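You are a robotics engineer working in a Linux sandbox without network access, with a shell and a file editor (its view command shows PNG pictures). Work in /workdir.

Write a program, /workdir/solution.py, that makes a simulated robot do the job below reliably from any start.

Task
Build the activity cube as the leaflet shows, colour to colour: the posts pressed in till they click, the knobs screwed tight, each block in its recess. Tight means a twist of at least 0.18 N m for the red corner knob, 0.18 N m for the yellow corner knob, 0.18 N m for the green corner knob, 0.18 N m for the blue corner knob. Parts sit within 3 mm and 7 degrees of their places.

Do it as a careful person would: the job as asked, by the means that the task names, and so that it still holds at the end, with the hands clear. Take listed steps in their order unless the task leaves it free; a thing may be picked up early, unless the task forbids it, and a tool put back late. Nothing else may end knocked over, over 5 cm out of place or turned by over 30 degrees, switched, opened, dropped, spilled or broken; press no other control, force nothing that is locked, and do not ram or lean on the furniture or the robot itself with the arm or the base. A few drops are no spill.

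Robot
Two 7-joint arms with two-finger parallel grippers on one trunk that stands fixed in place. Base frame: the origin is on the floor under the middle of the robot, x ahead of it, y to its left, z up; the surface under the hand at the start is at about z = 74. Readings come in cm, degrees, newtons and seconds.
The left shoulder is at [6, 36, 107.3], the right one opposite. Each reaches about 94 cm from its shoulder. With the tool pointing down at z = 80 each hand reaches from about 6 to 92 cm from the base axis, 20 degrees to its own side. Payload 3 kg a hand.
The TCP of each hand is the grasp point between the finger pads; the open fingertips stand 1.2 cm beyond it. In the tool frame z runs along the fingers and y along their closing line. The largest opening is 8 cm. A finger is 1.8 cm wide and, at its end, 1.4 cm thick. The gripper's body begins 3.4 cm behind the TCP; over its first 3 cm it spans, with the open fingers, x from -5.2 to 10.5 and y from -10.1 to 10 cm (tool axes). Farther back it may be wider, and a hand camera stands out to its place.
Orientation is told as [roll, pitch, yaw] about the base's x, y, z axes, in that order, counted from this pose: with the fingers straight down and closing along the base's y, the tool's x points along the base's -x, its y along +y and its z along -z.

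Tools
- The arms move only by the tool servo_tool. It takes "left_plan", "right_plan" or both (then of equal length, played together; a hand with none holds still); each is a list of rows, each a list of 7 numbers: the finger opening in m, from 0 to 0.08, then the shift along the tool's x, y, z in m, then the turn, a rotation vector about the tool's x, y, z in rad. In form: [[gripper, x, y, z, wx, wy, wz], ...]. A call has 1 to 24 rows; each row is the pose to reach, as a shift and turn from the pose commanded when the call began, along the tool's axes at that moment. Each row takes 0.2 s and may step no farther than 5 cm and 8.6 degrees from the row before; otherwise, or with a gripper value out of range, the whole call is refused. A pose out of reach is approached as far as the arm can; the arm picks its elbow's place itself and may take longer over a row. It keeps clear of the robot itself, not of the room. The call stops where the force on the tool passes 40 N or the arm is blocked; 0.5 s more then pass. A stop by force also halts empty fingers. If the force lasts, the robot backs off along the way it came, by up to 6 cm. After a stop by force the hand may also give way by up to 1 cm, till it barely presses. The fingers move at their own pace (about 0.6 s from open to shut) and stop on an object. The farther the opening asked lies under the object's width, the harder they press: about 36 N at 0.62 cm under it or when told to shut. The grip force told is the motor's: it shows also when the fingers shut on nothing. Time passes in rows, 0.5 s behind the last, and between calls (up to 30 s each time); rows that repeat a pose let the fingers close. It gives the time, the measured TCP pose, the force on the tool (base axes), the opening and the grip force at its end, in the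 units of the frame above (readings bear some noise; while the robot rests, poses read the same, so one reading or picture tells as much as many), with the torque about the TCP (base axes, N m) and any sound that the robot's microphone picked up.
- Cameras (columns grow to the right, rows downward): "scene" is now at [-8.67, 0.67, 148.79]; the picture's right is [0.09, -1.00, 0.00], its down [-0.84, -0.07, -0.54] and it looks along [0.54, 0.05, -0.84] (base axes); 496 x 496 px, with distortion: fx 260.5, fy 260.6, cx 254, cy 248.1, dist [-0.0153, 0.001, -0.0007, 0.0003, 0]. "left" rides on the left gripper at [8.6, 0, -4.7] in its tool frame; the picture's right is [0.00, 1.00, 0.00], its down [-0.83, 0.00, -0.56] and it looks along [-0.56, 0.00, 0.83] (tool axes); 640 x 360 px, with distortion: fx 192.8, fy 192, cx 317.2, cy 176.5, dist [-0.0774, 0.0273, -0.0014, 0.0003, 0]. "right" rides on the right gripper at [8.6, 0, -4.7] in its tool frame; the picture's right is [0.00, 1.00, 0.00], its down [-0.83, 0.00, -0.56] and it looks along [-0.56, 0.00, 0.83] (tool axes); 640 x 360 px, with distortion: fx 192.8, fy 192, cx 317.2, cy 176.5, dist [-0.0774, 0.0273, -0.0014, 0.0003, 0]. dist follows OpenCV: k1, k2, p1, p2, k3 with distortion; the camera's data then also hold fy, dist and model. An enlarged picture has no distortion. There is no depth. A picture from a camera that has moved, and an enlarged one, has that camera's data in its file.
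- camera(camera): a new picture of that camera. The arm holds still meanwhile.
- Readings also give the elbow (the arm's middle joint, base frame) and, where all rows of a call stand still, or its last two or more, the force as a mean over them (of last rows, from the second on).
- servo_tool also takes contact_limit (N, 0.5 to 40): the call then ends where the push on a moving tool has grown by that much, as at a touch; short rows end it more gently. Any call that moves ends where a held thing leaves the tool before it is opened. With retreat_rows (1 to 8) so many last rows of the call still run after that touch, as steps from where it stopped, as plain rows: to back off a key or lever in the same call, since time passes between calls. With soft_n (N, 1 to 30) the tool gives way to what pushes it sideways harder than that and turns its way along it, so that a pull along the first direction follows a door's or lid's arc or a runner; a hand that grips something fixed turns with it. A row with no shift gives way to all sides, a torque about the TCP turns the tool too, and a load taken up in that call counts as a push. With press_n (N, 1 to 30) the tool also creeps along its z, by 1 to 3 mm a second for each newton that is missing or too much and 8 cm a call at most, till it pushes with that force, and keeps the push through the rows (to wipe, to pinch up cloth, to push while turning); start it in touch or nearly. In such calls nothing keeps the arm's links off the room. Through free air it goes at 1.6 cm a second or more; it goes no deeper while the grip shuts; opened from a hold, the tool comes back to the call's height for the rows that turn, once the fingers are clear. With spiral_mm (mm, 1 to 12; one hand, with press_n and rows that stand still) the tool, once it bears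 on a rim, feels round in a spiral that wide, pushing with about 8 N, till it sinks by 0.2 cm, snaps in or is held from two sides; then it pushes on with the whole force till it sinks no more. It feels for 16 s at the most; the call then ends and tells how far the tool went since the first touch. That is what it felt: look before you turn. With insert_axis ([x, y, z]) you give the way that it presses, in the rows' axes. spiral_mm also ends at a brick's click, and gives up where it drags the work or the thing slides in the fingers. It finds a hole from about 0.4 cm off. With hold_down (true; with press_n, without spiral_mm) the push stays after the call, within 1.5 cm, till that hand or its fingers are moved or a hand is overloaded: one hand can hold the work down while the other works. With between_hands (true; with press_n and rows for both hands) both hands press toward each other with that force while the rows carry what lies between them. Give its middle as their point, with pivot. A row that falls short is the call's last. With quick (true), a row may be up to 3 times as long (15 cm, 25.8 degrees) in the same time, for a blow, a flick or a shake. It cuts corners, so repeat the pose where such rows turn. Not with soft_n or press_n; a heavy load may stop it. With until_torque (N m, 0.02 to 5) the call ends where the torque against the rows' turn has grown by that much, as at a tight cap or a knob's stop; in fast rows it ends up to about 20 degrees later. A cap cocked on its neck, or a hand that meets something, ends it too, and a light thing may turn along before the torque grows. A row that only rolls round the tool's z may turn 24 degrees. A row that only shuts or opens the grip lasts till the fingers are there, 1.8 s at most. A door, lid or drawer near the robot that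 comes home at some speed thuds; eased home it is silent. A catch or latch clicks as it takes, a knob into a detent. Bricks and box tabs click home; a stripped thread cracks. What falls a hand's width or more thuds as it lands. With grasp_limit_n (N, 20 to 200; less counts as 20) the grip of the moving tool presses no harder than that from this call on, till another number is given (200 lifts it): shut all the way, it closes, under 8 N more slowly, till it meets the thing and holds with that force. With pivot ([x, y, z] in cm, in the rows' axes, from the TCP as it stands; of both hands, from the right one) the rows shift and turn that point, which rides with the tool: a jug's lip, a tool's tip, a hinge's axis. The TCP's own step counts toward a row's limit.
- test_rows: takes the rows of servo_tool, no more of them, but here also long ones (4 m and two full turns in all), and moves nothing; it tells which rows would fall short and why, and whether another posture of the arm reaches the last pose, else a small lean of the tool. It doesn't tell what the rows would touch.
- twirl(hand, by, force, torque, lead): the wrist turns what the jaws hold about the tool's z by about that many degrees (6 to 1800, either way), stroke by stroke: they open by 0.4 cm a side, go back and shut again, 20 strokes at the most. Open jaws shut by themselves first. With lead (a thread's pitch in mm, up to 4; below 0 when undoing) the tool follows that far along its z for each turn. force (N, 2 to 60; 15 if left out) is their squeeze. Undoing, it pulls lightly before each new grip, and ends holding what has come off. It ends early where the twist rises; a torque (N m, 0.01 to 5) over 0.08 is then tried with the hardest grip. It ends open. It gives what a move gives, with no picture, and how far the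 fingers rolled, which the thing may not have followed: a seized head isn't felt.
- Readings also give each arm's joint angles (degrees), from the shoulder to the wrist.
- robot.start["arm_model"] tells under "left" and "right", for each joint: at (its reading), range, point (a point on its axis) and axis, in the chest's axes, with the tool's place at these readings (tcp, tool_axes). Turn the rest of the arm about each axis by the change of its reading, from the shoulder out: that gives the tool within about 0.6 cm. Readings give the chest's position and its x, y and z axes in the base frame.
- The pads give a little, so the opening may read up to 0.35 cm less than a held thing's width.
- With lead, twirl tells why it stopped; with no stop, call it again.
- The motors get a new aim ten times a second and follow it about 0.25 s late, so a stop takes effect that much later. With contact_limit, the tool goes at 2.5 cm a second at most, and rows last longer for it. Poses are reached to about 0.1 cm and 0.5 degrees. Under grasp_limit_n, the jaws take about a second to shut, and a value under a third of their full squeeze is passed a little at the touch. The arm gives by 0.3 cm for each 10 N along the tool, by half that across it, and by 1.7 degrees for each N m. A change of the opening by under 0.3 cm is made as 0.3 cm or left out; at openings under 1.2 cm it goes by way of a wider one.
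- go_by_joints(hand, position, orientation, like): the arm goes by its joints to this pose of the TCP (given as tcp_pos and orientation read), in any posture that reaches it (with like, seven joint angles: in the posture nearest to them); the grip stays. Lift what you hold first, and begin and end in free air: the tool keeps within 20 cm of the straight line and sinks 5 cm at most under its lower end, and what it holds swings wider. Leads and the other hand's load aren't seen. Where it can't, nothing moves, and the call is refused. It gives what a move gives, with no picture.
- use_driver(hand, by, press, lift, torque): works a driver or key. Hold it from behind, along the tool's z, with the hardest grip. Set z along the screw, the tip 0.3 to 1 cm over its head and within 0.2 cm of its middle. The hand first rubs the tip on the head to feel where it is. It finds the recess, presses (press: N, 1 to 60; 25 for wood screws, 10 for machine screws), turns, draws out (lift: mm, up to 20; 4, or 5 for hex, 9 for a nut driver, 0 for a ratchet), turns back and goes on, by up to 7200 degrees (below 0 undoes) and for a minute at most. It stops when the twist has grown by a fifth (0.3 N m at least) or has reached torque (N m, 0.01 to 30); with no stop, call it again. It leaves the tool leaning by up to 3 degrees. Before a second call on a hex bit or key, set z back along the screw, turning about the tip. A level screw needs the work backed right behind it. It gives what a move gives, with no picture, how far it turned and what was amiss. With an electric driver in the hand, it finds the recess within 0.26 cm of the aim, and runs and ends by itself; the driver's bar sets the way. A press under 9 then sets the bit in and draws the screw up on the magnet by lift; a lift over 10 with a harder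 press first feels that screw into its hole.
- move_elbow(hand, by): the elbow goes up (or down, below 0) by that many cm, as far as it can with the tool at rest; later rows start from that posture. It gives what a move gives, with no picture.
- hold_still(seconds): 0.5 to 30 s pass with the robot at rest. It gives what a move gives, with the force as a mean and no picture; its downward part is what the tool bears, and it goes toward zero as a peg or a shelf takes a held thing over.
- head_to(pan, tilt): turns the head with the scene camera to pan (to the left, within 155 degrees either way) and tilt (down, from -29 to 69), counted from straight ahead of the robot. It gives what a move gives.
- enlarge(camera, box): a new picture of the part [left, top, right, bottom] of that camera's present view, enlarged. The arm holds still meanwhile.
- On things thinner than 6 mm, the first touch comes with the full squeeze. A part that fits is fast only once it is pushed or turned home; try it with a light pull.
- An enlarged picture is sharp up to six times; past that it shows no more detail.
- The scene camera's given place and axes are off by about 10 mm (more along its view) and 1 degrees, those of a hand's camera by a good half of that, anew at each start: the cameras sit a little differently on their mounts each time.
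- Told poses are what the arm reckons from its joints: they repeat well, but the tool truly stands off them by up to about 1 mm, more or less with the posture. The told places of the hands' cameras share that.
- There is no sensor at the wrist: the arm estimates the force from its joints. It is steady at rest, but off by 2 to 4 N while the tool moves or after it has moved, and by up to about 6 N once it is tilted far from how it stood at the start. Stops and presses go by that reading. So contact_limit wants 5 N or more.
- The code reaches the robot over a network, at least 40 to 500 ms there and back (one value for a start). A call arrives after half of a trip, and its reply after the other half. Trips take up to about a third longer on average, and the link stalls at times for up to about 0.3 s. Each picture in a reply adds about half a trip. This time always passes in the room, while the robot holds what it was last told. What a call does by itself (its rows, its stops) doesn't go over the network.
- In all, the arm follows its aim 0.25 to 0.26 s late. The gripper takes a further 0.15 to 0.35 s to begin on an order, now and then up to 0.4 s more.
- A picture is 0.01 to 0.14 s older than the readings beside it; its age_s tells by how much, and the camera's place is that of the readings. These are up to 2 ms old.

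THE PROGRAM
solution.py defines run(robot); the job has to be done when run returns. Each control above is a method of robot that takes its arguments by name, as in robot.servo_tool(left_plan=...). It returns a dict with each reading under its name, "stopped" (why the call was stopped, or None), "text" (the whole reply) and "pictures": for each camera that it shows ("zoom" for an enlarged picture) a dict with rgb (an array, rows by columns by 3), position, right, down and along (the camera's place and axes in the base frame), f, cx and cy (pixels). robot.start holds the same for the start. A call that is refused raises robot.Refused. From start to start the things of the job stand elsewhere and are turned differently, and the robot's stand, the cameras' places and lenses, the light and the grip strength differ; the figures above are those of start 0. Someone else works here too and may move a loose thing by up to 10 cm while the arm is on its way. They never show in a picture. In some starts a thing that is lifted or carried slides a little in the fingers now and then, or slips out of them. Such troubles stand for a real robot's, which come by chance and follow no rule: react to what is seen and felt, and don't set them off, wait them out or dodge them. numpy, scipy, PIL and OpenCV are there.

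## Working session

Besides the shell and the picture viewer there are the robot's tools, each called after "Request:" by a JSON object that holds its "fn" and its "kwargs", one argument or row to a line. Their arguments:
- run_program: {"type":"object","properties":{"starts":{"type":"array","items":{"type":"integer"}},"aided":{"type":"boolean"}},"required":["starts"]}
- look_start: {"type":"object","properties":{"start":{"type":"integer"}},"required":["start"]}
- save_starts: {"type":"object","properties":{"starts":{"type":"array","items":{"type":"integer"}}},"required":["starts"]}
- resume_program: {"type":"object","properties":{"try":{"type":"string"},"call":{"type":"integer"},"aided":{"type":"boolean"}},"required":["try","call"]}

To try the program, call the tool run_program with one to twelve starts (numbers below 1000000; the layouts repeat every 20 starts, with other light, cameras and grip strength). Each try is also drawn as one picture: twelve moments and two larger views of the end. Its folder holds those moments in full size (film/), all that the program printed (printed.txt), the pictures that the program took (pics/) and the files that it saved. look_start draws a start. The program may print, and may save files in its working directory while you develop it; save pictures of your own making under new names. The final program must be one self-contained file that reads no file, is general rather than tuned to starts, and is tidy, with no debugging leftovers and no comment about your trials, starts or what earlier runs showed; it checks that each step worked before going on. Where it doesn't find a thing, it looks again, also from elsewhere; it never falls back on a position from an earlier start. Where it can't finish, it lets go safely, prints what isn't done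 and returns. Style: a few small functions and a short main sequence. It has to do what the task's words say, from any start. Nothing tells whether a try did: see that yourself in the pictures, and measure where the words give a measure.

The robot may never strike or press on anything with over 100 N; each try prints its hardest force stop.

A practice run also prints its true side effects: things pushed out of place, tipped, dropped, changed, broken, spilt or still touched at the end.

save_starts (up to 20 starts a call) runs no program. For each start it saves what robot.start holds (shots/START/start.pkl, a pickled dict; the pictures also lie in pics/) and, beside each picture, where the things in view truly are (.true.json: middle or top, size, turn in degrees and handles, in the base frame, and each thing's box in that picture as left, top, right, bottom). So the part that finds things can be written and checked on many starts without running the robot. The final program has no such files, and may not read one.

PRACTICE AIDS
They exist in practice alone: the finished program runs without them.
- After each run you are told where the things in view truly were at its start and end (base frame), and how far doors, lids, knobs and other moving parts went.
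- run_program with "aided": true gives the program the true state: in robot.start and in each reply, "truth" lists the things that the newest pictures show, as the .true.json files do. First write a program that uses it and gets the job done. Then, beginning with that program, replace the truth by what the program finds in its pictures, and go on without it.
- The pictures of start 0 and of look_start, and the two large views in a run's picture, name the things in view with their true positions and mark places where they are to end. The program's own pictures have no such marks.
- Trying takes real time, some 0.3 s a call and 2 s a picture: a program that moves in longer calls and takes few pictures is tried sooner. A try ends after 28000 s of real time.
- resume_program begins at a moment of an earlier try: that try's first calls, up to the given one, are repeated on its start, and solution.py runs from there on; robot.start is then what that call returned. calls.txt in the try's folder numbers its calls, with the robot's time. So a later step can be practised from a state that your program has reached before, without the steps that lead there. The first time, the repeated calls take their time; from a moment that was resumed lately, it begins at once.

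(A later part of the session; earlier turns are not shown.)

```bash
cd /workdir; cat dev.py; cat lg.sh; cat my/pan.py; cat my/stat.py; cat show.py; cat my/multi.py
```

```text
"""logging wrapper"""
import sys,pickle,time,os,cv2,numpy as np
sys.path.insert(0,'/workdir')
import cube as C
np.set_printoptions(suppress=True,precision=2,linewidth=200)
LOG=[];SEEN=[];T=[0]
def log(*a): LOG.append('%4d '%T[0]+' '.join(str(x) for x in a))
def wrap(owner,name,after):
    f=getattr(owner,name)
    def g(*a,**k):
        r=f(*a,**k); after(r,sys._getframe(1),*a,**k); return r
    setattr(owner,name,g)
_call=C.Arm.call
def call(self,name,**k):
    try: return _call(self,name,**k)
    finally:
        r=self.reply; T[0]=r['time_s']
        extra=[l for l in r['text'].split('\n') if not l.startswith(('time_s','left','right','chest','head','stop'))]
        opt={a:b for a,b in k.items() if 'plan' not in a and a!='hand'}
        st=(r['stopped'] or '').replace('the force on the tool changed by as much as was asked','TOUCH').replace('; the commanded pose is now the measured one','')
        if 'TOUCH' in st: st=st[:st.index('TOUCH')+5]
        line=(self.side[0],name[:5],opt or '',r[self.side+'_tcp_pos'],r[self.side+'_orientation'],'F',r[self.side+'_contact_force'],'w',self.width,st[:200],extra or '')
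        log('!' if (st and 'TOUCH' not in st) or extra else ('.' if opt else ' '),*line)
C.Arm.call=call
def after_fit(r,fr,view,shape,guess,slack=None,hidden=(),reach=None):
    who=fr.f_code.co_name
    while who in('seek','<genexpr>'): fr=fr.f_back; who=fr.f_code.co_name
    if who in('calibrate',): return
    log('  fit',who,len(SEEN),C.step_of(r[0])[[0,1,2,5]] if who!='in_hand' else '','d',C.step_of(C.inv(guess)@r[0]),round(r[1],2))
    SEEN.append(dict(who=who,view=pack(view),shape=shape,guess=guess,pose=r[0],hidden=list(hidden),slack=slack,share=r[1],part=PART[0]))
_vinit=C.View.__init__
def vinit(s,p,fix,gain=1): _vinit(s,p,fix,gain); s.raw,s.gain=np.uint8(p['rgb']),gain
C.View.__init__=vinit
def pack(v):
    if not hasattr(v,'packed'): v.packed=dict(png=cv2.imencode('.jpg',v.raw,[cv2.IMWRITE_JPEG_QUALITY,97,cv2.IMWRITE_JPEG_SAMPLING_FACTOR,cv2.IMWRITE_JPEG_SAMPLING_FACTOR_444])[1],told=v.told,pose=v.pose,f=v.f,centre=v.centre,gain=v.gain)
    return v.packed
def unpack(d,M=C):
    p=d['told']; return M.View(dict(rgb=cv2.imdecode(d['png'],1),position=p[:3,3],right=p[:3,0],down=p[:3,1],along=p[:3,2],f=d['f'],cx=d['centre'][0]+.5,cy=d['centre'][1]+.5),C.inv(p)@d['pose'],d.get('gain',1))
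PART=['']
N=[0];STATES=[];MARK=False
def freeze(b):
    r=b.left.robot
    for o in (b.left,b.right,b.head): o.robot=None
    keep=[a.reply for a in b.arms]
    for a in b.arms: a.reply={k:v for k,v in a.reply.items() if k!='pictures'}
    try: return pickle.dumps(b)
    finally:
        for o in (b.left,b.right,b.head): o.robot=r
        for a,k in zip(b.arms,keep): a.reply=k
class Counter:
    def __init__(s,r): s._r=r
    def __getattr__(s,n):
        v=getattr(s._r,n)
        if n in('start','Refused') or not callable(v): return v
        def g(*a,**k): N[0]+=1; return v(*a,**k)
        return g
def resumed(folder,index):
    """main that goes on from a saved state"""
    st=pickle.load(open(folder+'/states.pkl','rb'))[index]
    def main(robot):
        b=pickle.loads(st['bench'])
        for o in (b.left,b.right,b.head): o.robot=robot
        N[0]=st['call']
        names=[p.name for p in C.PARTS]
        C.build(b,C.PARTS[names.index(st['part']):])
    return main
def hook():
    wrap(C,'fit',after_fit)
    wrap(C,'astray',lambda r,fr,b,a,p,s: log('=  astray' if r else '   sits',p.name,C.step_of(C.inv(b.cube@s)@max(SEEN[-2:],key=lambda e:e['share'])['pose']),round(max(e['share'] for e in SEEN[-2:]),2)))
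    wrap(C,'in_hand',lambda r,fr,a,p,h,d: log('=  held',p.name,C.step_of(r@C.inv(h)),d))
    wrap(C,'lift_between',lambda r,fr,s: log('   lift',round(r,2)))
    wrap(C,'likeliest',lambda r,fr,c,*a: log('   likeliest',type(c[0]).__name__,None if r is None else C.step_of(r)[[0,1,5]]))
    wrap(C.Arm,'calibrate',lambda r,fr,s,*a: log('=  calib',s.side,C.step_of(s.fix),C.step_of(r),s.gain))
    wrap(C.Arm,'insert',lambda r,fr,a,h,t,*_: log('=  insert',PART[0],r,C.step_of(C.inv(t)@a.pose@h)))
    f=C.install
    def install(b,p):
        PART[0]=p.name; b.right.play([np.zeros(6)]) if MARK else None; log('= ',p.name,'call',N[0])
        STATES.append(dict(call=N[0],part=p.name,bench=freeze(b))); return f(b,p)
    C.install=install
    C.print=lambda *a: (log('!!',*a),print('%d'%T[0],PART[0],*a))
def run(robot,main=None):
    hook(); t=time.process_time()
    try: (main or C.run)(Counter(robot))
    finally:
        print('cpu',round(time.process_time()-t))
        open('log.txt','w').write('\n'.join(LOG)+'\n'); pickle.dump(SEEN,open('seen.pkl','wb')); pickle.dump(STATES,open('states.pkl','wb'))
#!/bin/bash
# compact summary of a run folder
for d in "$@"; do echo "## $d $(tail -1 $d/log.txt | cut -c1-5)s"; python - "$d" <<'P'
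import sys,re
L=open(sys.argv[1]+'/log.txt').read().split('\n'); part=''; out=[]; roll=0
for l in L:
    m=re.match(r' *(\d+) =  (.*) call (\d+)',l)
    if m: part=m.group(2); continue
    t=l[:4].strip()
    if ' !! ' in l: out.append(f'{t} {part}: {l[8:130]}')
    elif '=  held ' in l:
        v=[float(x) for x in re.search(r'\[(.*)\]',l).group(1).split()]
        if abs(v[2])>.2 or 'True' in l: out.append(f'{t} {part} held {v}')
    elif ' insert ' in l and 'False' in l: out.append(l[:120])
    elif 'astray' in l and ' = ' in l: out.append(l[:120])
    elif 'spiral_mm' in l: out.append(f'{t} {part} spiral {l[l.rfind("[")-1:] if "went" in l else ""}')
    elif "'press_n': 8}" in l: out.append(f'{t} {part} press')
    elif 'snap' in l: out.append('snap '+(re.search(r"\{'(.*?)\}",l) or [0,'?'])[1][-2:])
    elif ' twirl ' in l:
        roll+=float(re.search(r'rolled: ([-0-9.]+)',l).group(1))
        if 'twist' in l: out.append(f'tight {roll:.0f}'); roll=0
    elif re.match(r' *\d+ ! ',l): out.append(f'{t} {part}: '+l[l.find(' w ')+1:][:150])
    elif 'lift' in l and 'panel' not in part and 'post' not in part and abs(float(l.split()[-1]))>.2: out.append(f'{t} {part} {l[5:].strip()}')
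    elif 'likeliest' in l and ('None' in l or 'Arm' in l): out.append(f'{t} {part} {l[5:].strip()}')
print('; '.join(out))
P
done
import sys; sys.path.insert(0,'/workdir')
import show,dev,cube as C,numpy as np,pickle
from cube import *
out=[]
for st in (30,34,40,41,42,43,44,45,47,48,49):
    S=show.load(f'28_{st}')
    for i,e in enumerate(S):
        if e['who']=='in_hand' and 'panel' in e['part'] and S[i-1]['who']!='in_hand': out.append((st,i,e))
pickle.dump(out,open('/workdir/my/pan.pkl','wb'))
for st,i,e in out:
    v=dev.unpack(e['view']); r=[]
    for slack in (e['slack'],(.3,.1,.5,.3,4,.3)):
        p,s=fit(v,e['shape'],e['guess'],slack,e['hidden'],.5)
        d=inv(e['guess'])@p; foot=carry(d,[0,0,7.5])-[0,0,7.5]
        r.append(f'foot {foot.round(2)} pitch {step_of(d)[4]:5.1f} {s:.2f}')
    print(st,i,e['part'][:4],' | '.join(r))
import sys; sys.path.insert(0,'/workdir')
import numpy as np, cube as C, dev, show, collections, glob, pickle
R=collections.defaultdict(list)
for d in sorted(sum([glob.glob('/workdir/runs/%03d_*'%int(r)) for r in sys.argv[1:]],[])):
    S=pickle.load(open(d+'/seen.pkl','rb')); run=d.split('/')[-1].replace('start','').lstrip('0')
    best={}
    for i,e in enumerate(S):
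        k=(e['who'],e['part'],id(e['view']) if e['who']!='likeliest' else 0)
        if k not in best or e['share']>best[k][0]: best[k]=(round(e['share'],2),run,i)
    for (who,part,_),v in best.items(): R[who,part if 'panel' in part and who in('locate','likeliest') else part.split()[-1] if part else ''].append(v)
for k in sorted(R):
    a=sorted(R[k]); s=[x[0] for x in a]
    print(k,len(a),np.percentile(s,[25,50,75]).round(2),' '.join(f'{x[0]}:{x[1]}:{x[2]}' for x in a[:5]))
"""python show.py RUN[_START] idx idx ... -> my/a.png"""
import sys,glob,pickle,cv2,numpy as np
sys.path.insert(0,'/workdir')
import cube as C, dev
from mont import mont
def folder(run):
    a=str(run).split('_'); return glob.glob(f'/workdir/runs/{int(a[0]):03d}_start'+(a[1] if len(a)>1 else '*'))[0]
def load(run): return pickle.load(open(folder(run)+'/seen.pkl','rb'))
def draw(view,shape,pose,hidden=()):
    im=view.rgb.clip(0,255).astype(np.uint8).copy(); m=C.trace(view,shape,pose,.12,hidden)
    if len(m)==0: return im
    at=view.project(C.carry(pose,m[:,:3]))[0]; e=np.abs(C.misfit(view,m,pose)); close=.03+view.project(pose[:3,3])[1]/view.f
    for a,k,x in zip(at,m,e): cv2.circle(im,tuple(np.int32(a*8)),8,(255,255,255) if k[7] and x<close else ((0,255,255) if k[7] else (0,0,0)),-1,cv2.LINE_AA,3)
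    return im
if __name__=='__main__':
    S=load(sys.argv[1]); I=[int(a) for a in sys.argv[2:]]
    ims=[draw(dev.unpack(S[i]['view']),S[i]['shape'],S[i]['pose'],S[i]['hidden']) for i in I]
    mont(ims,2 if len(I) in(2,4) else 3,'/workdir/my/a.png',[f"{i} {S[i]['who']} {S[i]['part']} {S[i]['share']:.2f}" for i in I],scale=1 if len(I)<5 else .75)
"""python my/multi.py RUN_START:idx ... (refits with white balance; suffix :t shows the tint, :n no refit)"""
import sys; sys.path.insert(0,'/workdir'); sys.path.insert(0,'/workdir/my')
import show,dev,cv2,numpy as np,bench,pickle,cube as C
from mont import mont
ims=[];names=[];cache={}
for a in sys.argv[1:]:
    r,i,*o=a.split(':')
    if r not in cache: cache[r]=(show.load(r),bench.load(show.folder(r))[1] if int(r.split('_')[0])<26 else None)
    S,W=cache[r]; e=S[int(i)]
    v=bench.view(e['view'],np.array(C.WOOD)/W[bench.cam(e)] if W else 1)
    p,s=(e['pose'],e['share']) if 'n' in o else C.fit(v,e['shape'],e['guess'],e['slack'] if e['slack'] is not None else C.STANDING,e['hidden'],0.5 if e['who']=='in_hand' else 0.6)
    v.rgb=v.rgb.clip(0,255)
    im=show.draw(v,e['shape'],p,e['hidden'])
    if 't' in o: im=np.uint8(np.dstack([v.tint(e['shape'][0][0]),v.tint('wood'),v.tint('wood')*0]).clip(0,1)*255)
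    im=cv2.copyMakeBorder(cv2.resize(im,(360,360)),0,0,0,280,0) if im.shape[1]<600 else cv2.resize(im,(640,360))
    ims.append(im); names.append(f"{a} {e['who']} {e['part']} {s:.2f}")
mont(ims,2 if len(ims) in(2,4) else 3,'/workdir/my/a.png',names,scale=1 if len(ims)<5 else .75)
```

```bash
cd /workdir; ls runs/032_start55; grep -n -E 'panel|insert|held|Setback|in_hand' runs/032_start55/log.txt | head -120
```

```text
calls.txt
film
film.png
log.txt
pics
printed.txt
seen.pkl
solution.py
states.pkl
68: 133   fit in_hand 12  d [ 0.   -0.09 -0.07 -0.54  0.    0.08] 1.0
69: 133   fit in_hand 13  d [ 0.   -0.09  0.47 -0.49  0.    0.  ] 0.51
70: 133   fit in_hand 14  d [ 0.   -0.07 -0.03 -0.36 -0.    0.01] 0.44
71: 133   fit in_hand 15  d [ 0.   -0.07 -0.53 -0.37  0.    0.01] 0.45
72: 133 =  held blue post [-0.   -0.09 -0.07 -0.54  0.    0.08] False
77: 142 =  insert blue post True [ 0.07  0.06  0.17  0.14  0.3  -0.38]
104: 180   fit in_hand 20  d [ 0.   -0.1  -0.06  0.03 -0.   -0.15] 0.91
105: 180   fit in_hand 21  d [ 0.   -0.1  -0.55  0.03 -0.   -0.15] 0.91
106: 180   fit in_hand 22  d [-0.   -0.1   0.02  0.09 -0.   -0.03] 0.44
107: 180   fit in_hand 23  d [ 0.   -0.1  -0.48  0.09 -0.   -0.02] 0.46
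108: 180 =  held green post [ 0.   -0.1  -0.06  0.03 -0.   -0.15] False
111: 187 =  insert green post True [ 0.05  0.05  0.15 -0.03 -0.   -0.07]
138: 223   fit in_hand 31  d [-0.   -0.05  0.27  0.25  0.   -0.12] 0.79
139: 223   fit in_hand 32  d [-0.   -0.08 -0.31  0.03  0.   -0.06] 0.77
140: 223   fit in_hand 33  d [-0.   -0.09  0.12 -0.01  0.    0.01] 0.42
141: 223   fit in_hand 34  d [ 0.   -0.1  -0.38 -0.1   0.   -0.  ] 0.42
142: 223 =  held yellow post [-0.   -0.05  0.27  0.25  0.   -0.12] False
148: 234 =  insert yellow post True [-0.03  0.01 -0.04 -0.25  0.1  -0.25]
190: 276   fit in_hand 54  d [-0.   -0.09 -0.09  0.04  0.   -0.11] 0.78
191: 276   fit in_hand 55  d [ 0.   -0.08 -0.32  0.1   0.   -0.18] 0.61
192: 276   fit in_hand 56  d [ 0.   -0.1  -0.    0.02  0.   -0.01] 0.47
193: 276   fit in_hand 57  d [ 0.   -0.08 -0.5   0.12  0.   -0.  ] 0.37
194: 276 =  held red post [-0.   -0.09 -0.09  0.04  0.   -0.11] False
197: 283 =  insert red post True [ 0.04  0.03  0.21 -0.14  0.1  -0.13]
201: 289 =  pink panel call 187
233: 319   fit in_hand 74  d [-0.13 -0.1   0.01 -0.07  0.04 -0.02] 0.91
234: 319   fit in_hand 75  d [-0.12 -0.1  -0.48 -0.06 -0.12 -0.02] 0.92
235: 319   fit in_hand 76  d [-0.19 -0.09 -0.77 -0.05  0.15 -0.12] 0.81
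236: 319   fit in_hand 77  d [-0.24 -0.07 -1.01  0.01  0.07 -0.21] 0.82
237: 319 =  held pink panel [-0.13 -0.1   0.01 -0.07  0.04 -0.02] False
245: 344 =  insert pink panel True [-0.02  0.03 -0.02  0.06 -0.13  0.02]
252: 349    sits pink panel [-0.06 -0.06 -0.07 -0.29  0.24  0.22] 0.96
253: 349 =  teal panel call 220
277: 384   fit in_hand 86  d [-0.13 -0.1   0.05 -0.15 -0.31  0.03] 0.92
278: 384   fit in_hand 87  d [-0.12 -0.1  -0.44 -0.16 -0.44  0.03] 0.93
279: 384   fit in_hand 88  d [-0.2  -0.09 -0.67 -0.13 -0.24 -0.02] 0.79
280: 384   fit in_hand 89  d [-0.21 -0.07 -0.8  -0.08 -0.78 -0.12] 0.75
281: 384 =  held teal panel [-0.13 -0.1   0.05 -0.15 -0.31  0.03] False
288: 395 =  insert teal panel False [-0.02  0.09  8.22 -0.39 -0.25  0.  ]
293: 399   fit in_hand 91  d [-0.01 -0.01 -0.02 -0.01  0.56  0.01] 0.93
294: 399   fit in_hand 92  d [ 0.01 -0.01 -0.5  -0.    0.33  0.01] 0.93
295: 399   fit in_hand 93  d [-0.12  0.01 -0.69  0.01  0.88 -0.1 ] 0.81
296: 399   fit in_hand 94  d [-0.13  0.03 -0.83  0.05  0.33 -0.19] 0.77
297: 399 =  held teal panel [-0.01 -0.01 -0.02 -0.01  0.56  0.01] True
304: 409 =  insert teal panel False [-0.07  0.1   8.27  0.15 -0.14 -0.38]
309: 413   fit in_hand 96  d [-0.    0.   -0.   -0.    0.78 -0.  ] 0.92
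310: 413   fit in_hand 97  d [ 0.02  0.   -0.48  0.    0.55  0.  ] 0.93
311: 413   fit in_hand 98  d [-0.11  0.02 -0.72  0.    1.21 -0.1 ] 0.8
312: 413   fit in_hand 99  d [-0.12  0.03 -0.96  0.04  0.8  -0.15] 0.77
313: 413 =  held teal panel [-0.    0.   -0.   -0.    0.78 -0.  ] False
323: 440 =  insert teal panel True [ 0.05  0.05 -0.07  0.16  0.27  0.11]
330: 445    sits teal panel [ 0.04 -0.09 -0.08 -0.46 -0.48  0.18] 0.96
331: 445 =  purple panel call 280
364: 478   fit in_hand 118  d [-0.15 -0.11  0.05 -0.09 -0.02  0.04] 0.94
365: 478   fit in_hand 119  d [-0.13 -0.11 -0.43 -0.08 -0.24  0.05] 0.93
366: 478   fit in_hand 120  d [-0.22 -0.09 -0.7  -0.06  0.05 -0.04] 0.83
367: 478   fit in_hand 121  d [-0.25 -0.07 -0.83 -0.02 -0.35 -0.17] 0.82
368: 478 =  held purple panel [-0.15 -0.11  0.05 -0.09 -0.02  0.04] False
376: 502 =  insert purple panel True [-0.06  0.03 -0.07  0.02  0.29  0.  ]
383: 507    sits purple panel [ 0.11 -0.06 -0.12 -0.4  -0.44 -0.23] 0.91
384: 507 =  orange panel call 314
404: 537   fit in_hand 129  d [-0.16 -0.1   0.04 -0.1  -0.07 -0.04] 0.94
405: 537   fit in_hand 130  d [-0.14 -0.1  -0.45 -0.09 -0.27 -0.04] 0.95
406: 537   fit in_hand 131  d [-0.19 -0.09 -0.74 -0.06 -0.25 -0.1 ] 0.81
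407: 537   fit in_hand 132  d [-0.18 -0.07 -0.86 -0.01 -0.99 -0.19] 0.76
408: 537 =  held orange panel [-0.16 -0.1   0.04 -0.1  -0.07 -0.04] False
413: 544 =  insert orange panel False [ 0.06 -0.03  8.36 -0.63 -0.2  -0.24]
418: 548   fit in_hand 134  d [-0.   -0.    0.    0.01  0.04  0.  ] 0.96
419: 548   fit in_hand 135  d [ 0.02 -0.   -0.48  0.01 -0.15 -0.  ] 0.96
420: 548   fit in_hand 136  d [-0.06  0.01 -0.71  0.05  0.   -0.09] 0.82
421: 548   fit in_hand 137  d [-0.06  0.02 -0.9   0.04 -0.52 -0.18] 0.81
422: 548 =  held orange panel [-0.   -0.    0.    0.01  0.04  0.  ] True
426: 555 =  insert orange panel False [ 0.04  0.13  8.24 -0.18 -0.22  0.15]
431: 559   fit in_hand 139  d [-0.   -0.   -0.03 -0.03  1.11 -0.  ] 0.96
432: 559   fit in_hand 140  d [ 0.02 -0.   -0.51 -0.02  0.96 -0.01] 0.96
433: 559   fit in_hand 141  d [-0.06  0.02 -0.75  0.03  1.18 -0.11] 0.82
434: 559   fit in_hand 142  d [-0.03  0.03 -0.83  0.01  0.2  -0.25] 0.75
435: 559 =  held orange panel [-0.   -0.   -0.03 -0.03  1.11 -0.  ] False
439: 565 =  insert orange panel False [ 0.    0.1   8.29  0.11 -0.39  0.19]
443: 571   fit in_hand 143  d [-0.17 -0.09 -0.   -0.09  2.13 -0.01] 0.97
444: 571   fit in_hand 144  d [-0.15 -0.09 -0.49 -0.08  1.93 -0.01] 0.96
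445: 571   fit in_hand 145  d [-0.11 -0.09 -0.94 -0.05  1.5  -0.03] 0.91
446: 571   fit in_hand 146  d [-0.15 -0.06 -0.77 -0.06  0.77 -0.24] 0.66
447: 571 =  held orange panel [-0.17 -0.09 -0.   -0.09  2.13 -0.01] False
454: 584 =  insert orange panel True [ 0.04  0.03 -0.02  0.17  0.19  0.1 ]
456: 586 !! Setback: it does not go into its place
458: 588 =  orange panel call 366
478: 615   fit in_hand 151  d [-0.13 -0.1   0.05 -0.07 -0.02 -0.05] 0.96
479: 615   fit in_hand 152  d [-0.1  -0.1  -0.43 -0.06 -0.28 -0.04] 0.96
480: 615   fit in_hand 153  d [-0.09 -0.1  -0.91 -0.06 -0.45 -0.03] 0.93
481: 615   fit in_hand 154  d [-0.18 -0.08 -0.96 -0.02 -0.53 -0.16] 0.77
482: 615 =  held orange panel [-0.13 -0.1   0.05 -0.07 -0.02 -0.05] False
488: 625 =  insert orange panel False [-0.02  0.12  8.23 -0.38 -0.13 -0.02]
493: 629   fit in_hand 156  d [ 0.01 -0.   -0.01 -0.03  0.84 -0.  ] 0.96
494: 629   fit in_hand 157  d [ 0.03  0.   -0.49 -0.02  0.64 -0.01] 0.96
495: 629   fit in_hand 158  d [-0.04  0.01 -0.74  0.02  0.81 -0.08] 0.81
496: 629   fit in_hand 159  d [-0.05  0.03 -0.9   0.01  0.25 -0.19] 0.78
497: 629 =  held orange panel [ 0.01 -0.   -0.01 -0.03  0.84 -0.  ] True
504: 640 =  insert orange panel False [-0.02  0.18  8.2   0.08 -0.2   0.04]
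509: 644   fit in_hand 161  d [ 0.    0.   -0.03 -0.03  0.97 -0.01] 0.97
510: 644   fit in_hand 162  d [ 0.02  0.   -0.51 -0.02  0.76 -0.01] 0.98
511: 644   fit in_hand 163  d [-0.06  0.02 -0.77  0.03  1.08 -0.11] 0.82
512: 644   fit in_hand 164  d [-0.04  0.03 -0.88  0.01  0.22 -0.25] 0.77
513: 644 =  held orange panel [ 0.    0.   -0.03 -0.03  0.97 -0.01] False
518: 652 =  insert orange panel False [ 0.01  0.1   8.36  0.12  0.23 -0.1 ]
522: 657   fit in_hand 165  d [-0.11 -0.09  0.   -0.09  2.96 -0.02] 0.96
523: 657   fit in_hand 166  d [-0.09 -0.09 -0.48 -0.09  2.79 -0.02] 0.96
524: 657   fit in_hand 167  d [-0.07 -0.09 -0.96 -0.07  2.52 -0.03] 0.96
525: 657   fit in_hand 168  d [-0.09 -0.05 -0.72 -0.03  1.56 -0.28] 0.68
526: 657 =  held orange panel [-0.11 -0.09  0.   -0.09  2.96 -0.02] False
530: 666 =  insert orange panel True [ 0.08  0.07  0.01  0.04 -0.11  0.01]
532: 668 !! Setback: it does not go into its place
534: 670 =  orange panel call 420
555: 699   fit in_hand 173  d [-0.11 -0.1   0.04 -0.07 -0.11 -0.03] 0.95
556: 699   fit in_hand 174  d [-0.11 -0.1  -0.45 -0.08 -0.21 -0.03] 0.95
557: 699   fit in_hand 175  d [-0.18 -0.09 -0.69 -0.03 -0.08 -0.12] 0.79
558: 699   fit in_hand 176  d [-0.18 -0.07 -0.85 -0.02 -0.64 -0.21] 0.79
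559: 699 =  held orange panel [-0.11 -0.1   0.04 -0.07 -0.11 -0.03] False
566: 709 =  insert orange panel False [-0.05  0.11  8.32 -0.29 -0.13 -0.06]
571: 713   fit in_hand 178  d [ 0.02 -0.   -0.01 -0.02  1.18 -0.  ] 0.97
```

```bash
cd /workdir; sed -n 384,460p runs/032_start55/log.txt | cut -c1-220; for d in runs/032_*; do echo $d; grep -E '=  (held|insert) .*panel' $d/log.txt | cut -c1-100 | awk '{$1="";$2="";print}' | paste - - | head -12; done
```

```text
 507 =  orange panel call 314
 510   r servo  [54.54, 11.15, 99.98] [-0.1, 0.1, -1.0] F [1.4, -0.2, -1.2] w 2.0  
 514   r servo  [42.06, -44.98, 105.01] [0.1, -0.2, 0.2] F [1.3, -0.2, -0.5] w 2.0  
 515 . r go_by {'position': [42, -45, 105], 'orientation': [0, 0, 0], 'like': [-14, -30, 0, 152, 0, 58, -14]} [42.06, -44.98, 105.03] [0.2, -0.2, 0.2] F [1.5, -0.7, -0.2] w 2.0  
 515   fit likeliest 125 [ 61.17 -10.73  74.4   -0.43] d [-0.03  0.07  0.    0.    0.   -0.43] 0.97
 515    likeliest Head [ 61.17 -10.73  -0.43]
 520   r servo  [54.18, -10.75, 91.78] [0.1, 0.4, 89.5] F [0.2, 0.2, -0.1] w 2.29  
 521   r servo  [54.19, -10.72, 89.94] [0.1, -0.2, 89.4] F [2.1, -0.8, -0.1] w 2.29  
 521   fit locate 126 [ 61.15 -10.78  74.4   -0.18] d [-0.01 -0.05  0.    0.    0.    0.25] 0.88
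 523   r servo  [61.17, -10.79, 89.9] [0.2, -0.1, 90.0] F [0.0, 0.4, 0.6] w 2.29  
 524   r servo  [61.16, -10.77, 84.95] [-0.3, -0.1, 89.5] F [1.0, -2.3, 1.1] w 2.29  
 524   fit reach_for 127 [ 61.17 -10.78  74.4   -0.08] d [0.02 0.01 0.   0.   0.   0.1 ] 0.89
 524    lift -0.03
 526   r servo  [61.15, -10.75, 84.38] [0.2, 0.4, 90.0] F [1.5, -0.6, 0.5] w 2.29  
 528 . r servo {'contact_limit': 10} [61.15, -10.79, 81.91] [-0.2, -0.1, 90.0] F [0.7, 0.1, 0.6] w 2.29  
 530   r servo  [61.15, -10.8, 81.92] [-0.2, -0.1, 90.0] F [0.6, 0.2, 1.0] w 0.61  
 533   r servo  [61.23, -10.85, 97.52] [-0.2, -0.1, 90.0] F [0.6, -0.7, -1.1] w 0.61  
 535   r servo  [43.58, 11.36, 97.49] [0.2, -0.2, 89.2] F [0.2, 0.3, 0.7] w 0.61  
 537   r servo  [43.7, 11.37, 94.52] [-0.2, -0.2, 88.9] F [-0.4, 1.1, -0.4] w 0.61  
 537   fit track 128 [54.53 11.17 74.02 -0.92] d [-0.02 -0.01  0.02  0.    0.    0.08] 0.94
 537   fit in_hand 129  d [-0.16 -0.1   0.04 -0.1  -0.07 -0.04] 0.94
 537   fit in_hand 130  d [-0.14 -0.1  -0.45 -0.09 -0.27 -0.04] 0.95
 537   fit in_hand 131  d [-0.19 -0.09 -0.74 -0.06 -0.25 -0.1 ] 0.81
 537   fit in_hand 132  d [-0.18 -0.07 -0.86 -0.01 -0.99 -0.19] 0.76
 537 =  held orange panel [-0.16 -0.1   0.04 -0.1  -0.07 -0.04] False
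 539   r servo  [47.68, 11.13, 94.57] [-0.1, -0.2, 88.9] F [0.0, -1.9, -0.5] w 0.61  
 540   r servo  [47.53, 11.14, 92.51] [-0.2, 0.3, 88.9] F [0.8, -0.6, -1.3] w 0.61  
 542   r servo  [47.64, 11.14, 92.51] [-0.2, 0.3, 88.9] F [0.3, 0.0, -1.5] w 0.61  
 544 . r servo {'contact_limit': 8} [47.66, 11.16, 91.93] [-0.3, 0.6, 88.8] F [1.0, -0.7, 0.4] w 0.61 stopped in row 8 (right hand): TOUCH 
 544 =  insert orange panel False [ 0.06 -0.03  8.36 -0.63 -0.2  -0.24]
 546   r servo  [47.63, 11.06, 97.5] [-0.2, 0.1, 89.3] F [1.3, -0.6, -0.4] w 0.61  
 547   r servo  [43.63, 11.12, 97.5] [0.2, 0.1, 88.7] F [1.1, -1.9, 0.2] w 0.61  
 548   r servo  [43.53, 11.24, 94.62] [-0.3, 0.1, 89.2] F [0.2, -0.4, -0.7] w 0.61  
 548   fit track 133 [54.56 11.17 74.01 -0.92] d [0.03 0.   0.01 0.   0.   0.  ] 0.94
 548   fit in_hand 134  d [-0.   -0.    0.    0.01  0.04  0.  ] 0.96
 548   fit in_hand 135  d [ 0.02 -0.   -0.48  0.01 -0.15 -0.  ] 0.96
 548   fit in_hand 136  d [-0.06  0.01 -0.71  0.05  0.   -0.09] 0.82
 548   fit in_hand 137  d [-0.06  0.02 -0.9   0.04 -0.52 -0.18] 0.81
 548 =  held orange panel [-0.   -0.    0.    0.01  0.04  0.  ] True
 551   r servo  [47.61, 11.09, 94.58] [0.1, -0.3, 88.9] F [-0.4, -1.4, -0.9] w 0.61  
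 552   r servo  [47.65, 11.15, 92.36] [-0.3, 0.1, 89.2] F [1.9, 0.2, -0.2] w 0.61  
 555 . r servo {'contact_limit': 8} [47.66, 11.26, 91.8] [-0.3, 0.1, 89.2] F [1.6, 0.9, -1.8] w 0.61 stopped in row 11 (right hand): TOUCH 
 555 =  insert orange panel False [ 0.04  0.13  8.24 -0.18 -0.22  0.15]
 556   r servo  [47.61, 11.11, 97.55] [-0.3, 0.1, 89.2] F [0.8, -0.6, -0.3] w 0.61  
 557   r servo  [43.59, 11.13, 97.47] [0.2, 0.1, 89.1] F [1.4, -0.2, -0.2] w 0.61  
 559   r servo  [43.59, 11.25, 94.55] [-0.3, -0.5, 89.1] F [1.1, -0.4, -0.1] w 0.61  
 559   fit track 138 [54.55 11.16 74.01 -0.86] d [-0.01 -0.01  0.01  0.    0.    0.06] 0.94
 559   fit in_hand 139  d [-0.   -0.   -0.03 -0.03  1.11 -0.  ] 0.96
 559   fit in_hand 140  d [ 0.02 -0.   -0.51 -0.02  0.96 -0.01] 0.96
 559   fit in_hand 141  d [-0.06  0.02 -0.75  0.03  1.18 -0.11] 0.82
 559   fit in_hand 142  d [-0.03  0.03 -0.83  0.01  0.2  -0.25] 0.75
 559 =  held orange panel [-0.   -0.   -0.03 -0.03  1.11 -0.  ] False
 561   r servo  [47.67, 11.09, 94.49] [0.2, -0.9, 88.8] F [1.9, 0.1, 0.4] w 0.61  
 563   r servo  [47.62, 11.07, 92.47] [-0.4, -1.5, 89.3] F [0.9, 0.2, 0.7] w 0.61  
 565 . r servo {'contact_limit': 8} [47.59, 11.18, 91.82] [-0.5, -1.3, 89.3] F [0.6, 1.1, 1.1] w 0.61 stopped in row 10 (right hand): TOUCH 
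 565 =  insert orange panel False [ 0.    0.1   8.29  0.11 -0.39  0.19]
 567   r servo  [47.62, 11.07, 97.58] [-0.5, -1.2, 89.3] F [0.3, -0.1, -1.2] w 0.61  
 569   r servo  [61.21, -10.79, 97.39] [0.0, -0.4, 89.7] F [1.7, -0.2, -0.2] w 0.61  
 571   r servo  [61.16, -10.84, 85.85] [0.1, 0.3, 90.1] F [0.8, -0.9, 0.1] w 0.61  
 571   fit in_hand 143  d [-0.17 -0.09 -0.   -0.09  2.13 -0.01] 0.97
 571   fit in_hand 144  d [-0.15 -0.09 -0.49 -0.08  1.93 -0.01] 0.96
 571   fit in_hand 145  d [-0.11 -0.09 -0.94 -0.05  1.5  -0.03] 0.91
 571   fit in_hand 146  d [-0.15 -0.06 -0.77 -0.06  0.77 -0.24] 0.66
 571 =  held orange panel [-0.17 -0.09 -0.   -0.09  2.13 -0.01] False
 573   r servo  [61.02, -10.88, 85.09] [0.1, -2.4, 90.0] F [0.4, -0.7, -0.6] w 0.61  
 574   r servo  [61.13, -11.02, 84.99] [0.1, -2.4, 90.0] F [0.6, -0.6, -0.7] w 0.61  
 575   r servo  [61.13, -11.02, 84.99] [0.1, -2.4, 90.0] F [0.7, -0.6, -0.8] w 0.61  
 576   r servo  [61.13, -11.02, 84.99] [0.1, -2.4, 90.0] F [0.7, -0.6, -0.8] w 0.61  
 582 . r servo {'contact_limit': 8} [61.1, -10.94, 82.16] [0.1, -2.4, 90.0] F [0.5, 0.0, 0.2] w 0.61  
 584 . r servo {'contact_limit': 8} [61.14, -10.95, 81.88] [0.1, -2.4, 90.0] F [0.1, 0.2, 1.2] w 0.61 stopped in row 7 (right hand): TOUCH 
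 584 =  insert orange panel True [ 0.04  0.03 -0.02  0.17  0.19  0.1 ]
 586   r servo  [61.02, -10.93, 81.9] [0.1, -2.3, 90.0] F [0.1, 0.2, 0.9] w 2.0  
 586 !! Setback: it does not go into its place
 588   r servo  [61.01, -10.93, 81.9] [0.1, -2.3, 90.0] F [0.1, 0.1, 0.9] w 3.39  
 588 =  orange panel call 366
 590   r servo  [60.98, -10.99, 100.0] [0.1, -2.4, 90.0] F [0.7, -0.3, -0.2] w 3.39  
 593   r servo  [41.96, -45.05, 104.9] [0.1, 0.1, 0.1] F [0.5, 0.0, 0.5] w 3.39  
runs/032_start50
  held pink panel [-0.14 -0.05 0.06 -0.05 0.05 -0.12] False	  insert pink panel True [ 0.05 0.13 -0.07 -0.05 -0.05 0.11]
  held teal panel [-0.1 -0.03 0.08 -0.06 -0.06 -0.03] False	  insert teal panel True [-0. 0.04 -0.05 0.06 -0.04 -0.03]
  held purple panel [-0.13 -0.04 0.06 -0. 0.23 -0. ] False	  insert purple panel True [ 0.03 -0.04 -0.09 -0.03 0.1 0.04]
  held orange panel [-0.16 -0.05 0.07 -0.07 0.52 -0.13] False	  insert orange panel False [ 0.01 0.06 8.28 -0.02 -0.03 -0.07]
  held orange panel [ 0.01 -0. -0.02 -0.06 1.23 -0.01] True	  insert orange panel True [-0.01 -0.08 -0.1 -0.05 -0.07 0.45]
runs/032_start51
  held pink panel [-0.17 -0.03 0.12 -0.1 0.13 0.05] False	  insert pink panel True [-0.04 0.13 -0.14 -0.03 -0. 0.15]
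  held teal panel [-0.09 -0.02 0.14 -0.1 -0.38 0.08] False	  insert teal panel False [-0.03 0.08 8.22 -0.12 0.1 -0.03]
  held teal panel [ 0.02 0. -0.01 -0.04 1.08 -0. ] True	  insert teal panel False [ 0.03 -0.03 8.29 -0.41 0.13 0.2 ]
  held teal panel [-0.01 -0. -0. -0.03 0.29 -0.01] False	  insert teal panel False [ 0.08 -0.02 8.3 -0.09 0.06 0.08]
  held teal panel [-0.21 -0. 0.49 -0.1 1.85 -0. ] False	  insert teal panel True [-0.01 0.1 -0.49 0.05 0. 0.04]
  held teal panel [-0.15 -0.02 0.15 -0.1 -0.01 0.06] False	  insert teal panel False [-0.02 0.03 8.27 -0.49 0. 0.12]
  held teal panel [-0.03 -0. -0.02 -0.03 0.32 0. ] True	  insert teal panel True [ 0.05 0.01 -0.13 -0.11 -0.07 0.02]
  held purple panel [-0.15 -0.03 0.1 -0.08 0.21 0.13] False	  insert purple panel True [-0.01 0.03 -0.1 -0.11 0.08 0.01]
  held orange panel [-0.17 -0.02 0.12 -0.14 0.12 0.01] False	  insert orange panel False [ 0.07 0.02 8.36 -0.22 -0.36 -0.18]
  held orange panel [-0.01 -0. -0.01 -0.02 0.35 -0.01] True	  insert orange panel True [-0.08 0.07 -0.07 -0.07 -0.04 -0.09]
runs/032_start52
  held pink panel [-0.06 -0.07 0.04 -0.07 0. -0.14] False	  insert pink panel True [-0.03 0.1 -0.04 -0. -0.03 0.09]
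  held teal panel [-0.04 -0.06 0.04 -0.08 -0.41 -0.07] False	  insert teal panel True [ 0.04 -0.04 -0.05 0.01 0.08 0.1 ]
  held purple panel [-0.05 -0.07 0.05 -0.07 -0.11 -0.04] False	  insert purple panel True [ 0. 0.02 -0.01 -0.29 -0.33 -0.15]
  held orange panel [-0.05 -0.07 0.04 -0.07 -0.02 -0.19] False	  insert orange panel True [ 0.04 0.11 -0.04 0.02 0.17 0.14]
runs/032_start53
  held pink panel [-0.09 -0.04 0.01 -0.03 -0.01 0.01] False	  insert pink panel True [-0.05 -0.01 -0.02 0.21 0.03 0.02]
  held teal panel [-0.05 -0.02 0.05 -0.15 -0.06 0.03] False	  insert teal panel True [ 0.03 -0.03 -0.08 0.06 0.05 0.07]
  held purple panel [-0.08 -0.03 0.1 -0.02 0.4 0.1 ] False	  insert purple panel True [-0.02 -0.02 -0.09 -0.3 0.12 -0.06]
  held orange panel [ 0.04 -0.08 -0.07 -0.19 -0.53 0.09] False	  insert orange panel True [ 0.09 -0.05 0.13 -0.27 0.19 -0.12]
runs/032_start54
  held pink panel [-0.04 -0.09 0.06 -0.07 -0.17 -0.02] False	  insert pink panel True [-0.03 0.1 -0.05 0.17 -0.33 -0.1 ]
  held teal panel [-0.02 -0.08 0.04 -0.09 -0.43 -0.01] False	  insert teal panel True [ 0.03 0.05 -0.07 0.33 -0.31 -0.05]
  held purple panel [-0.05 -0.1 0.05 -0.07 -0.14 0.09] False	  insert purple panel True [-0.02 0.08 -0.07 0.04 -0.03 -0.14]
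  held orange panel [-0.05 -0.08 0.06 -0.12 -0.34 -0.05] False	  insert orange panel True [ 0.01 0.04 -0.03 0.14 -0.08 0.13]
runs/032_start55
  held pink panel [-0.13 -0.1 0.01 -0.07 0.04 -0.02] False	  insert pink panel True [-0.02 0.03 -0.02 0.06 -0.13 0.02]
  held teal panel [-0.13 -0.1 0.05 -0.15 -0.31 0.03] False	  insert teal panel False [-0.02 0.09 8.22 -0.39 -0.25 0. ]
  held teal panel [-0.01 -0.01 -0.02 -0.01 0.56 0.01] True	  insert teal panel False [-0.07 0.1 8.27 0.15 -0.14 -0.38]
  held teal panel [-0. 0. -0. -0. 0.78 -0. ] False	  insert teal panel True [ 0.05 0.05 -0.07 0.16 0.27 0.11]
  held purple panel [-0.15 -0.11 0.05 -0.09 -0.02 0.04] False	  insert purple panel True [-0.06 0.03 -0.07 0.02 0.29 0. ]
  held orange panel [-0.16 -0.1 0.04 -0.1 -0.07 -0.04] False	  insert orange panel False [ 0.06 -0.03 8.36 -0.63 -0.2 -0.24]
  held orange panel [-0. -0. 0. 0.01 0.04 0. ] True	  insert orange panel False [ 0.04 0.13 8.24 -0.18 -0.22 0.15]
  held orange panel [-0. -0. -0.03 -0.03 1.11 -0. ] False	  insert orange panel False [ 0. 0.1 8.29 0.11 -0.39 0.19]
  held orange panel [-0.17 -0.09 -0. -0.09 2.13 -0.01] False	  insert orange panel True [ 0.04 0.03 -0.02 0.17 0.19 0.1 ]
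  held orange panel [-0.13 -0.1 0.05 -0.07 -0.02 -0.05] False	  insert orange panel False [-0.02 0.12 8.23 -0.38 -0.13 -0.02]
  held orange panel [ 0.01 -0. -0.01 -0.03 0.84 -0. ] True	  insert orange panel False [-0.02 0.18 8.2 0.08 -0.2 0.04]
  held orange panel [ 0. 0. -0.03 -0.03 0.97 -0.01] False	  insert orange panel False [ 0.01 0.1 8.36 0.12 0.23 -0.1 ]
runs/032_start56
  held pink panel [-0.1 -0.07 0.04 0.03 0.16 -0.07] False	  insert pink panel True [-0.02 -0.06 -0.02 0.04 -0.03 0.04]
  held teal panel [-0.08 -0.07 0.05 -0.13 0.21 -0.09] False	  insert teal panel True [-0.04 -0.07 0.02 0.29 0.13 -0.33]
  held purple panel [-0.31 -0.03 0.3 0.07 0.92 -0.08] False	  insert purple panel True [ 0.04 -0.03 -0.26 -0.22 -0.07 0.03]
  held orange panel [-0.2 -0.14 -0.17 0.01 -1.02 0.02] False	  insert orange panel True [ 0.06 0.09 0.26 0.02 -0.01 -0.27]
runs/032_start57
  held pink panel [ 0.11 0.07 0.02 -0.02 -0.6 0.04] False	  insert pink panel True [-0.04 0. -0. 0.3 0.22 0.19]
  held teal panel [ 0.05 0.07 0.05 -0.08 0.12 0.04] False	  insert teal panel True [ 0.01 0.02 -0.03 -0.02 0.08 -0.15]
  held purple panel [ 0.1 0.08 0.04 -0.02 -0.26 -0.06] False	  insert purple panel True [ 0.02 -0.03 -0.02 -0.04 -0.18 -0.09]
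  held orange panel [ 0.05 0.07 0.03 -0.05 0.03 0.01] False	  insert orange panel True [-0.01 -0. -0.08 -0.03 0.25 -0.24]
runs/032_start58
  held pink panel [-0.02 -0.05 0.07 0.04 0.27 0.22] False	  insert pink panel True [-0.01 -0. -0.09 -0.47 -0.14 -0.21]
  held teal panel [-0.01 -0.06 0.06 -0.11 0.05 0.1 ] False	  insert teal panel True [ 0.05 -0.02 -0.05 0.05 0.01 0.12]
  held purple panel [ 0.01 -0.05 0.08 -0.1 0.34 0.03] False	  insert purple panel True [-0.06 0.04 -0.07 0.06 0. -0.11]
  held orange panel [-0.05 -0.04 0.03 0.07 0.89 0.2 ] False	  insert orange panel True [ 0.01 -0.04 -0.01 -0.49 -0.17 0.29]
runs/032_start59
  held pink panel [-0.02 0.01 0.04 0.02 0.05 -0.05] False	  insert pink panel True [-0.03 0.06 -0.1 0.05 0.18 -0.15]
  held teal panel [-0.03 0.02 0.04 -0.1 0.28 -0.03] False	  insert teal panel True [ 0.03 -0.06 0. -0.08 0.1 0.04]
  held purple panel [-0.03 0.02 0.05 -0.02 0.24 -0.02] False	  insert purple panel True [-0.02 -0.01 -0.09 -0.04 -0.18 0.17]
  held orange panel [-0.02 0.01 0.06 0.01 -0. -0.04] False	  insert orange panel True [-0.01 0.05 -0.12 0.11 0.19 -0.26]
```

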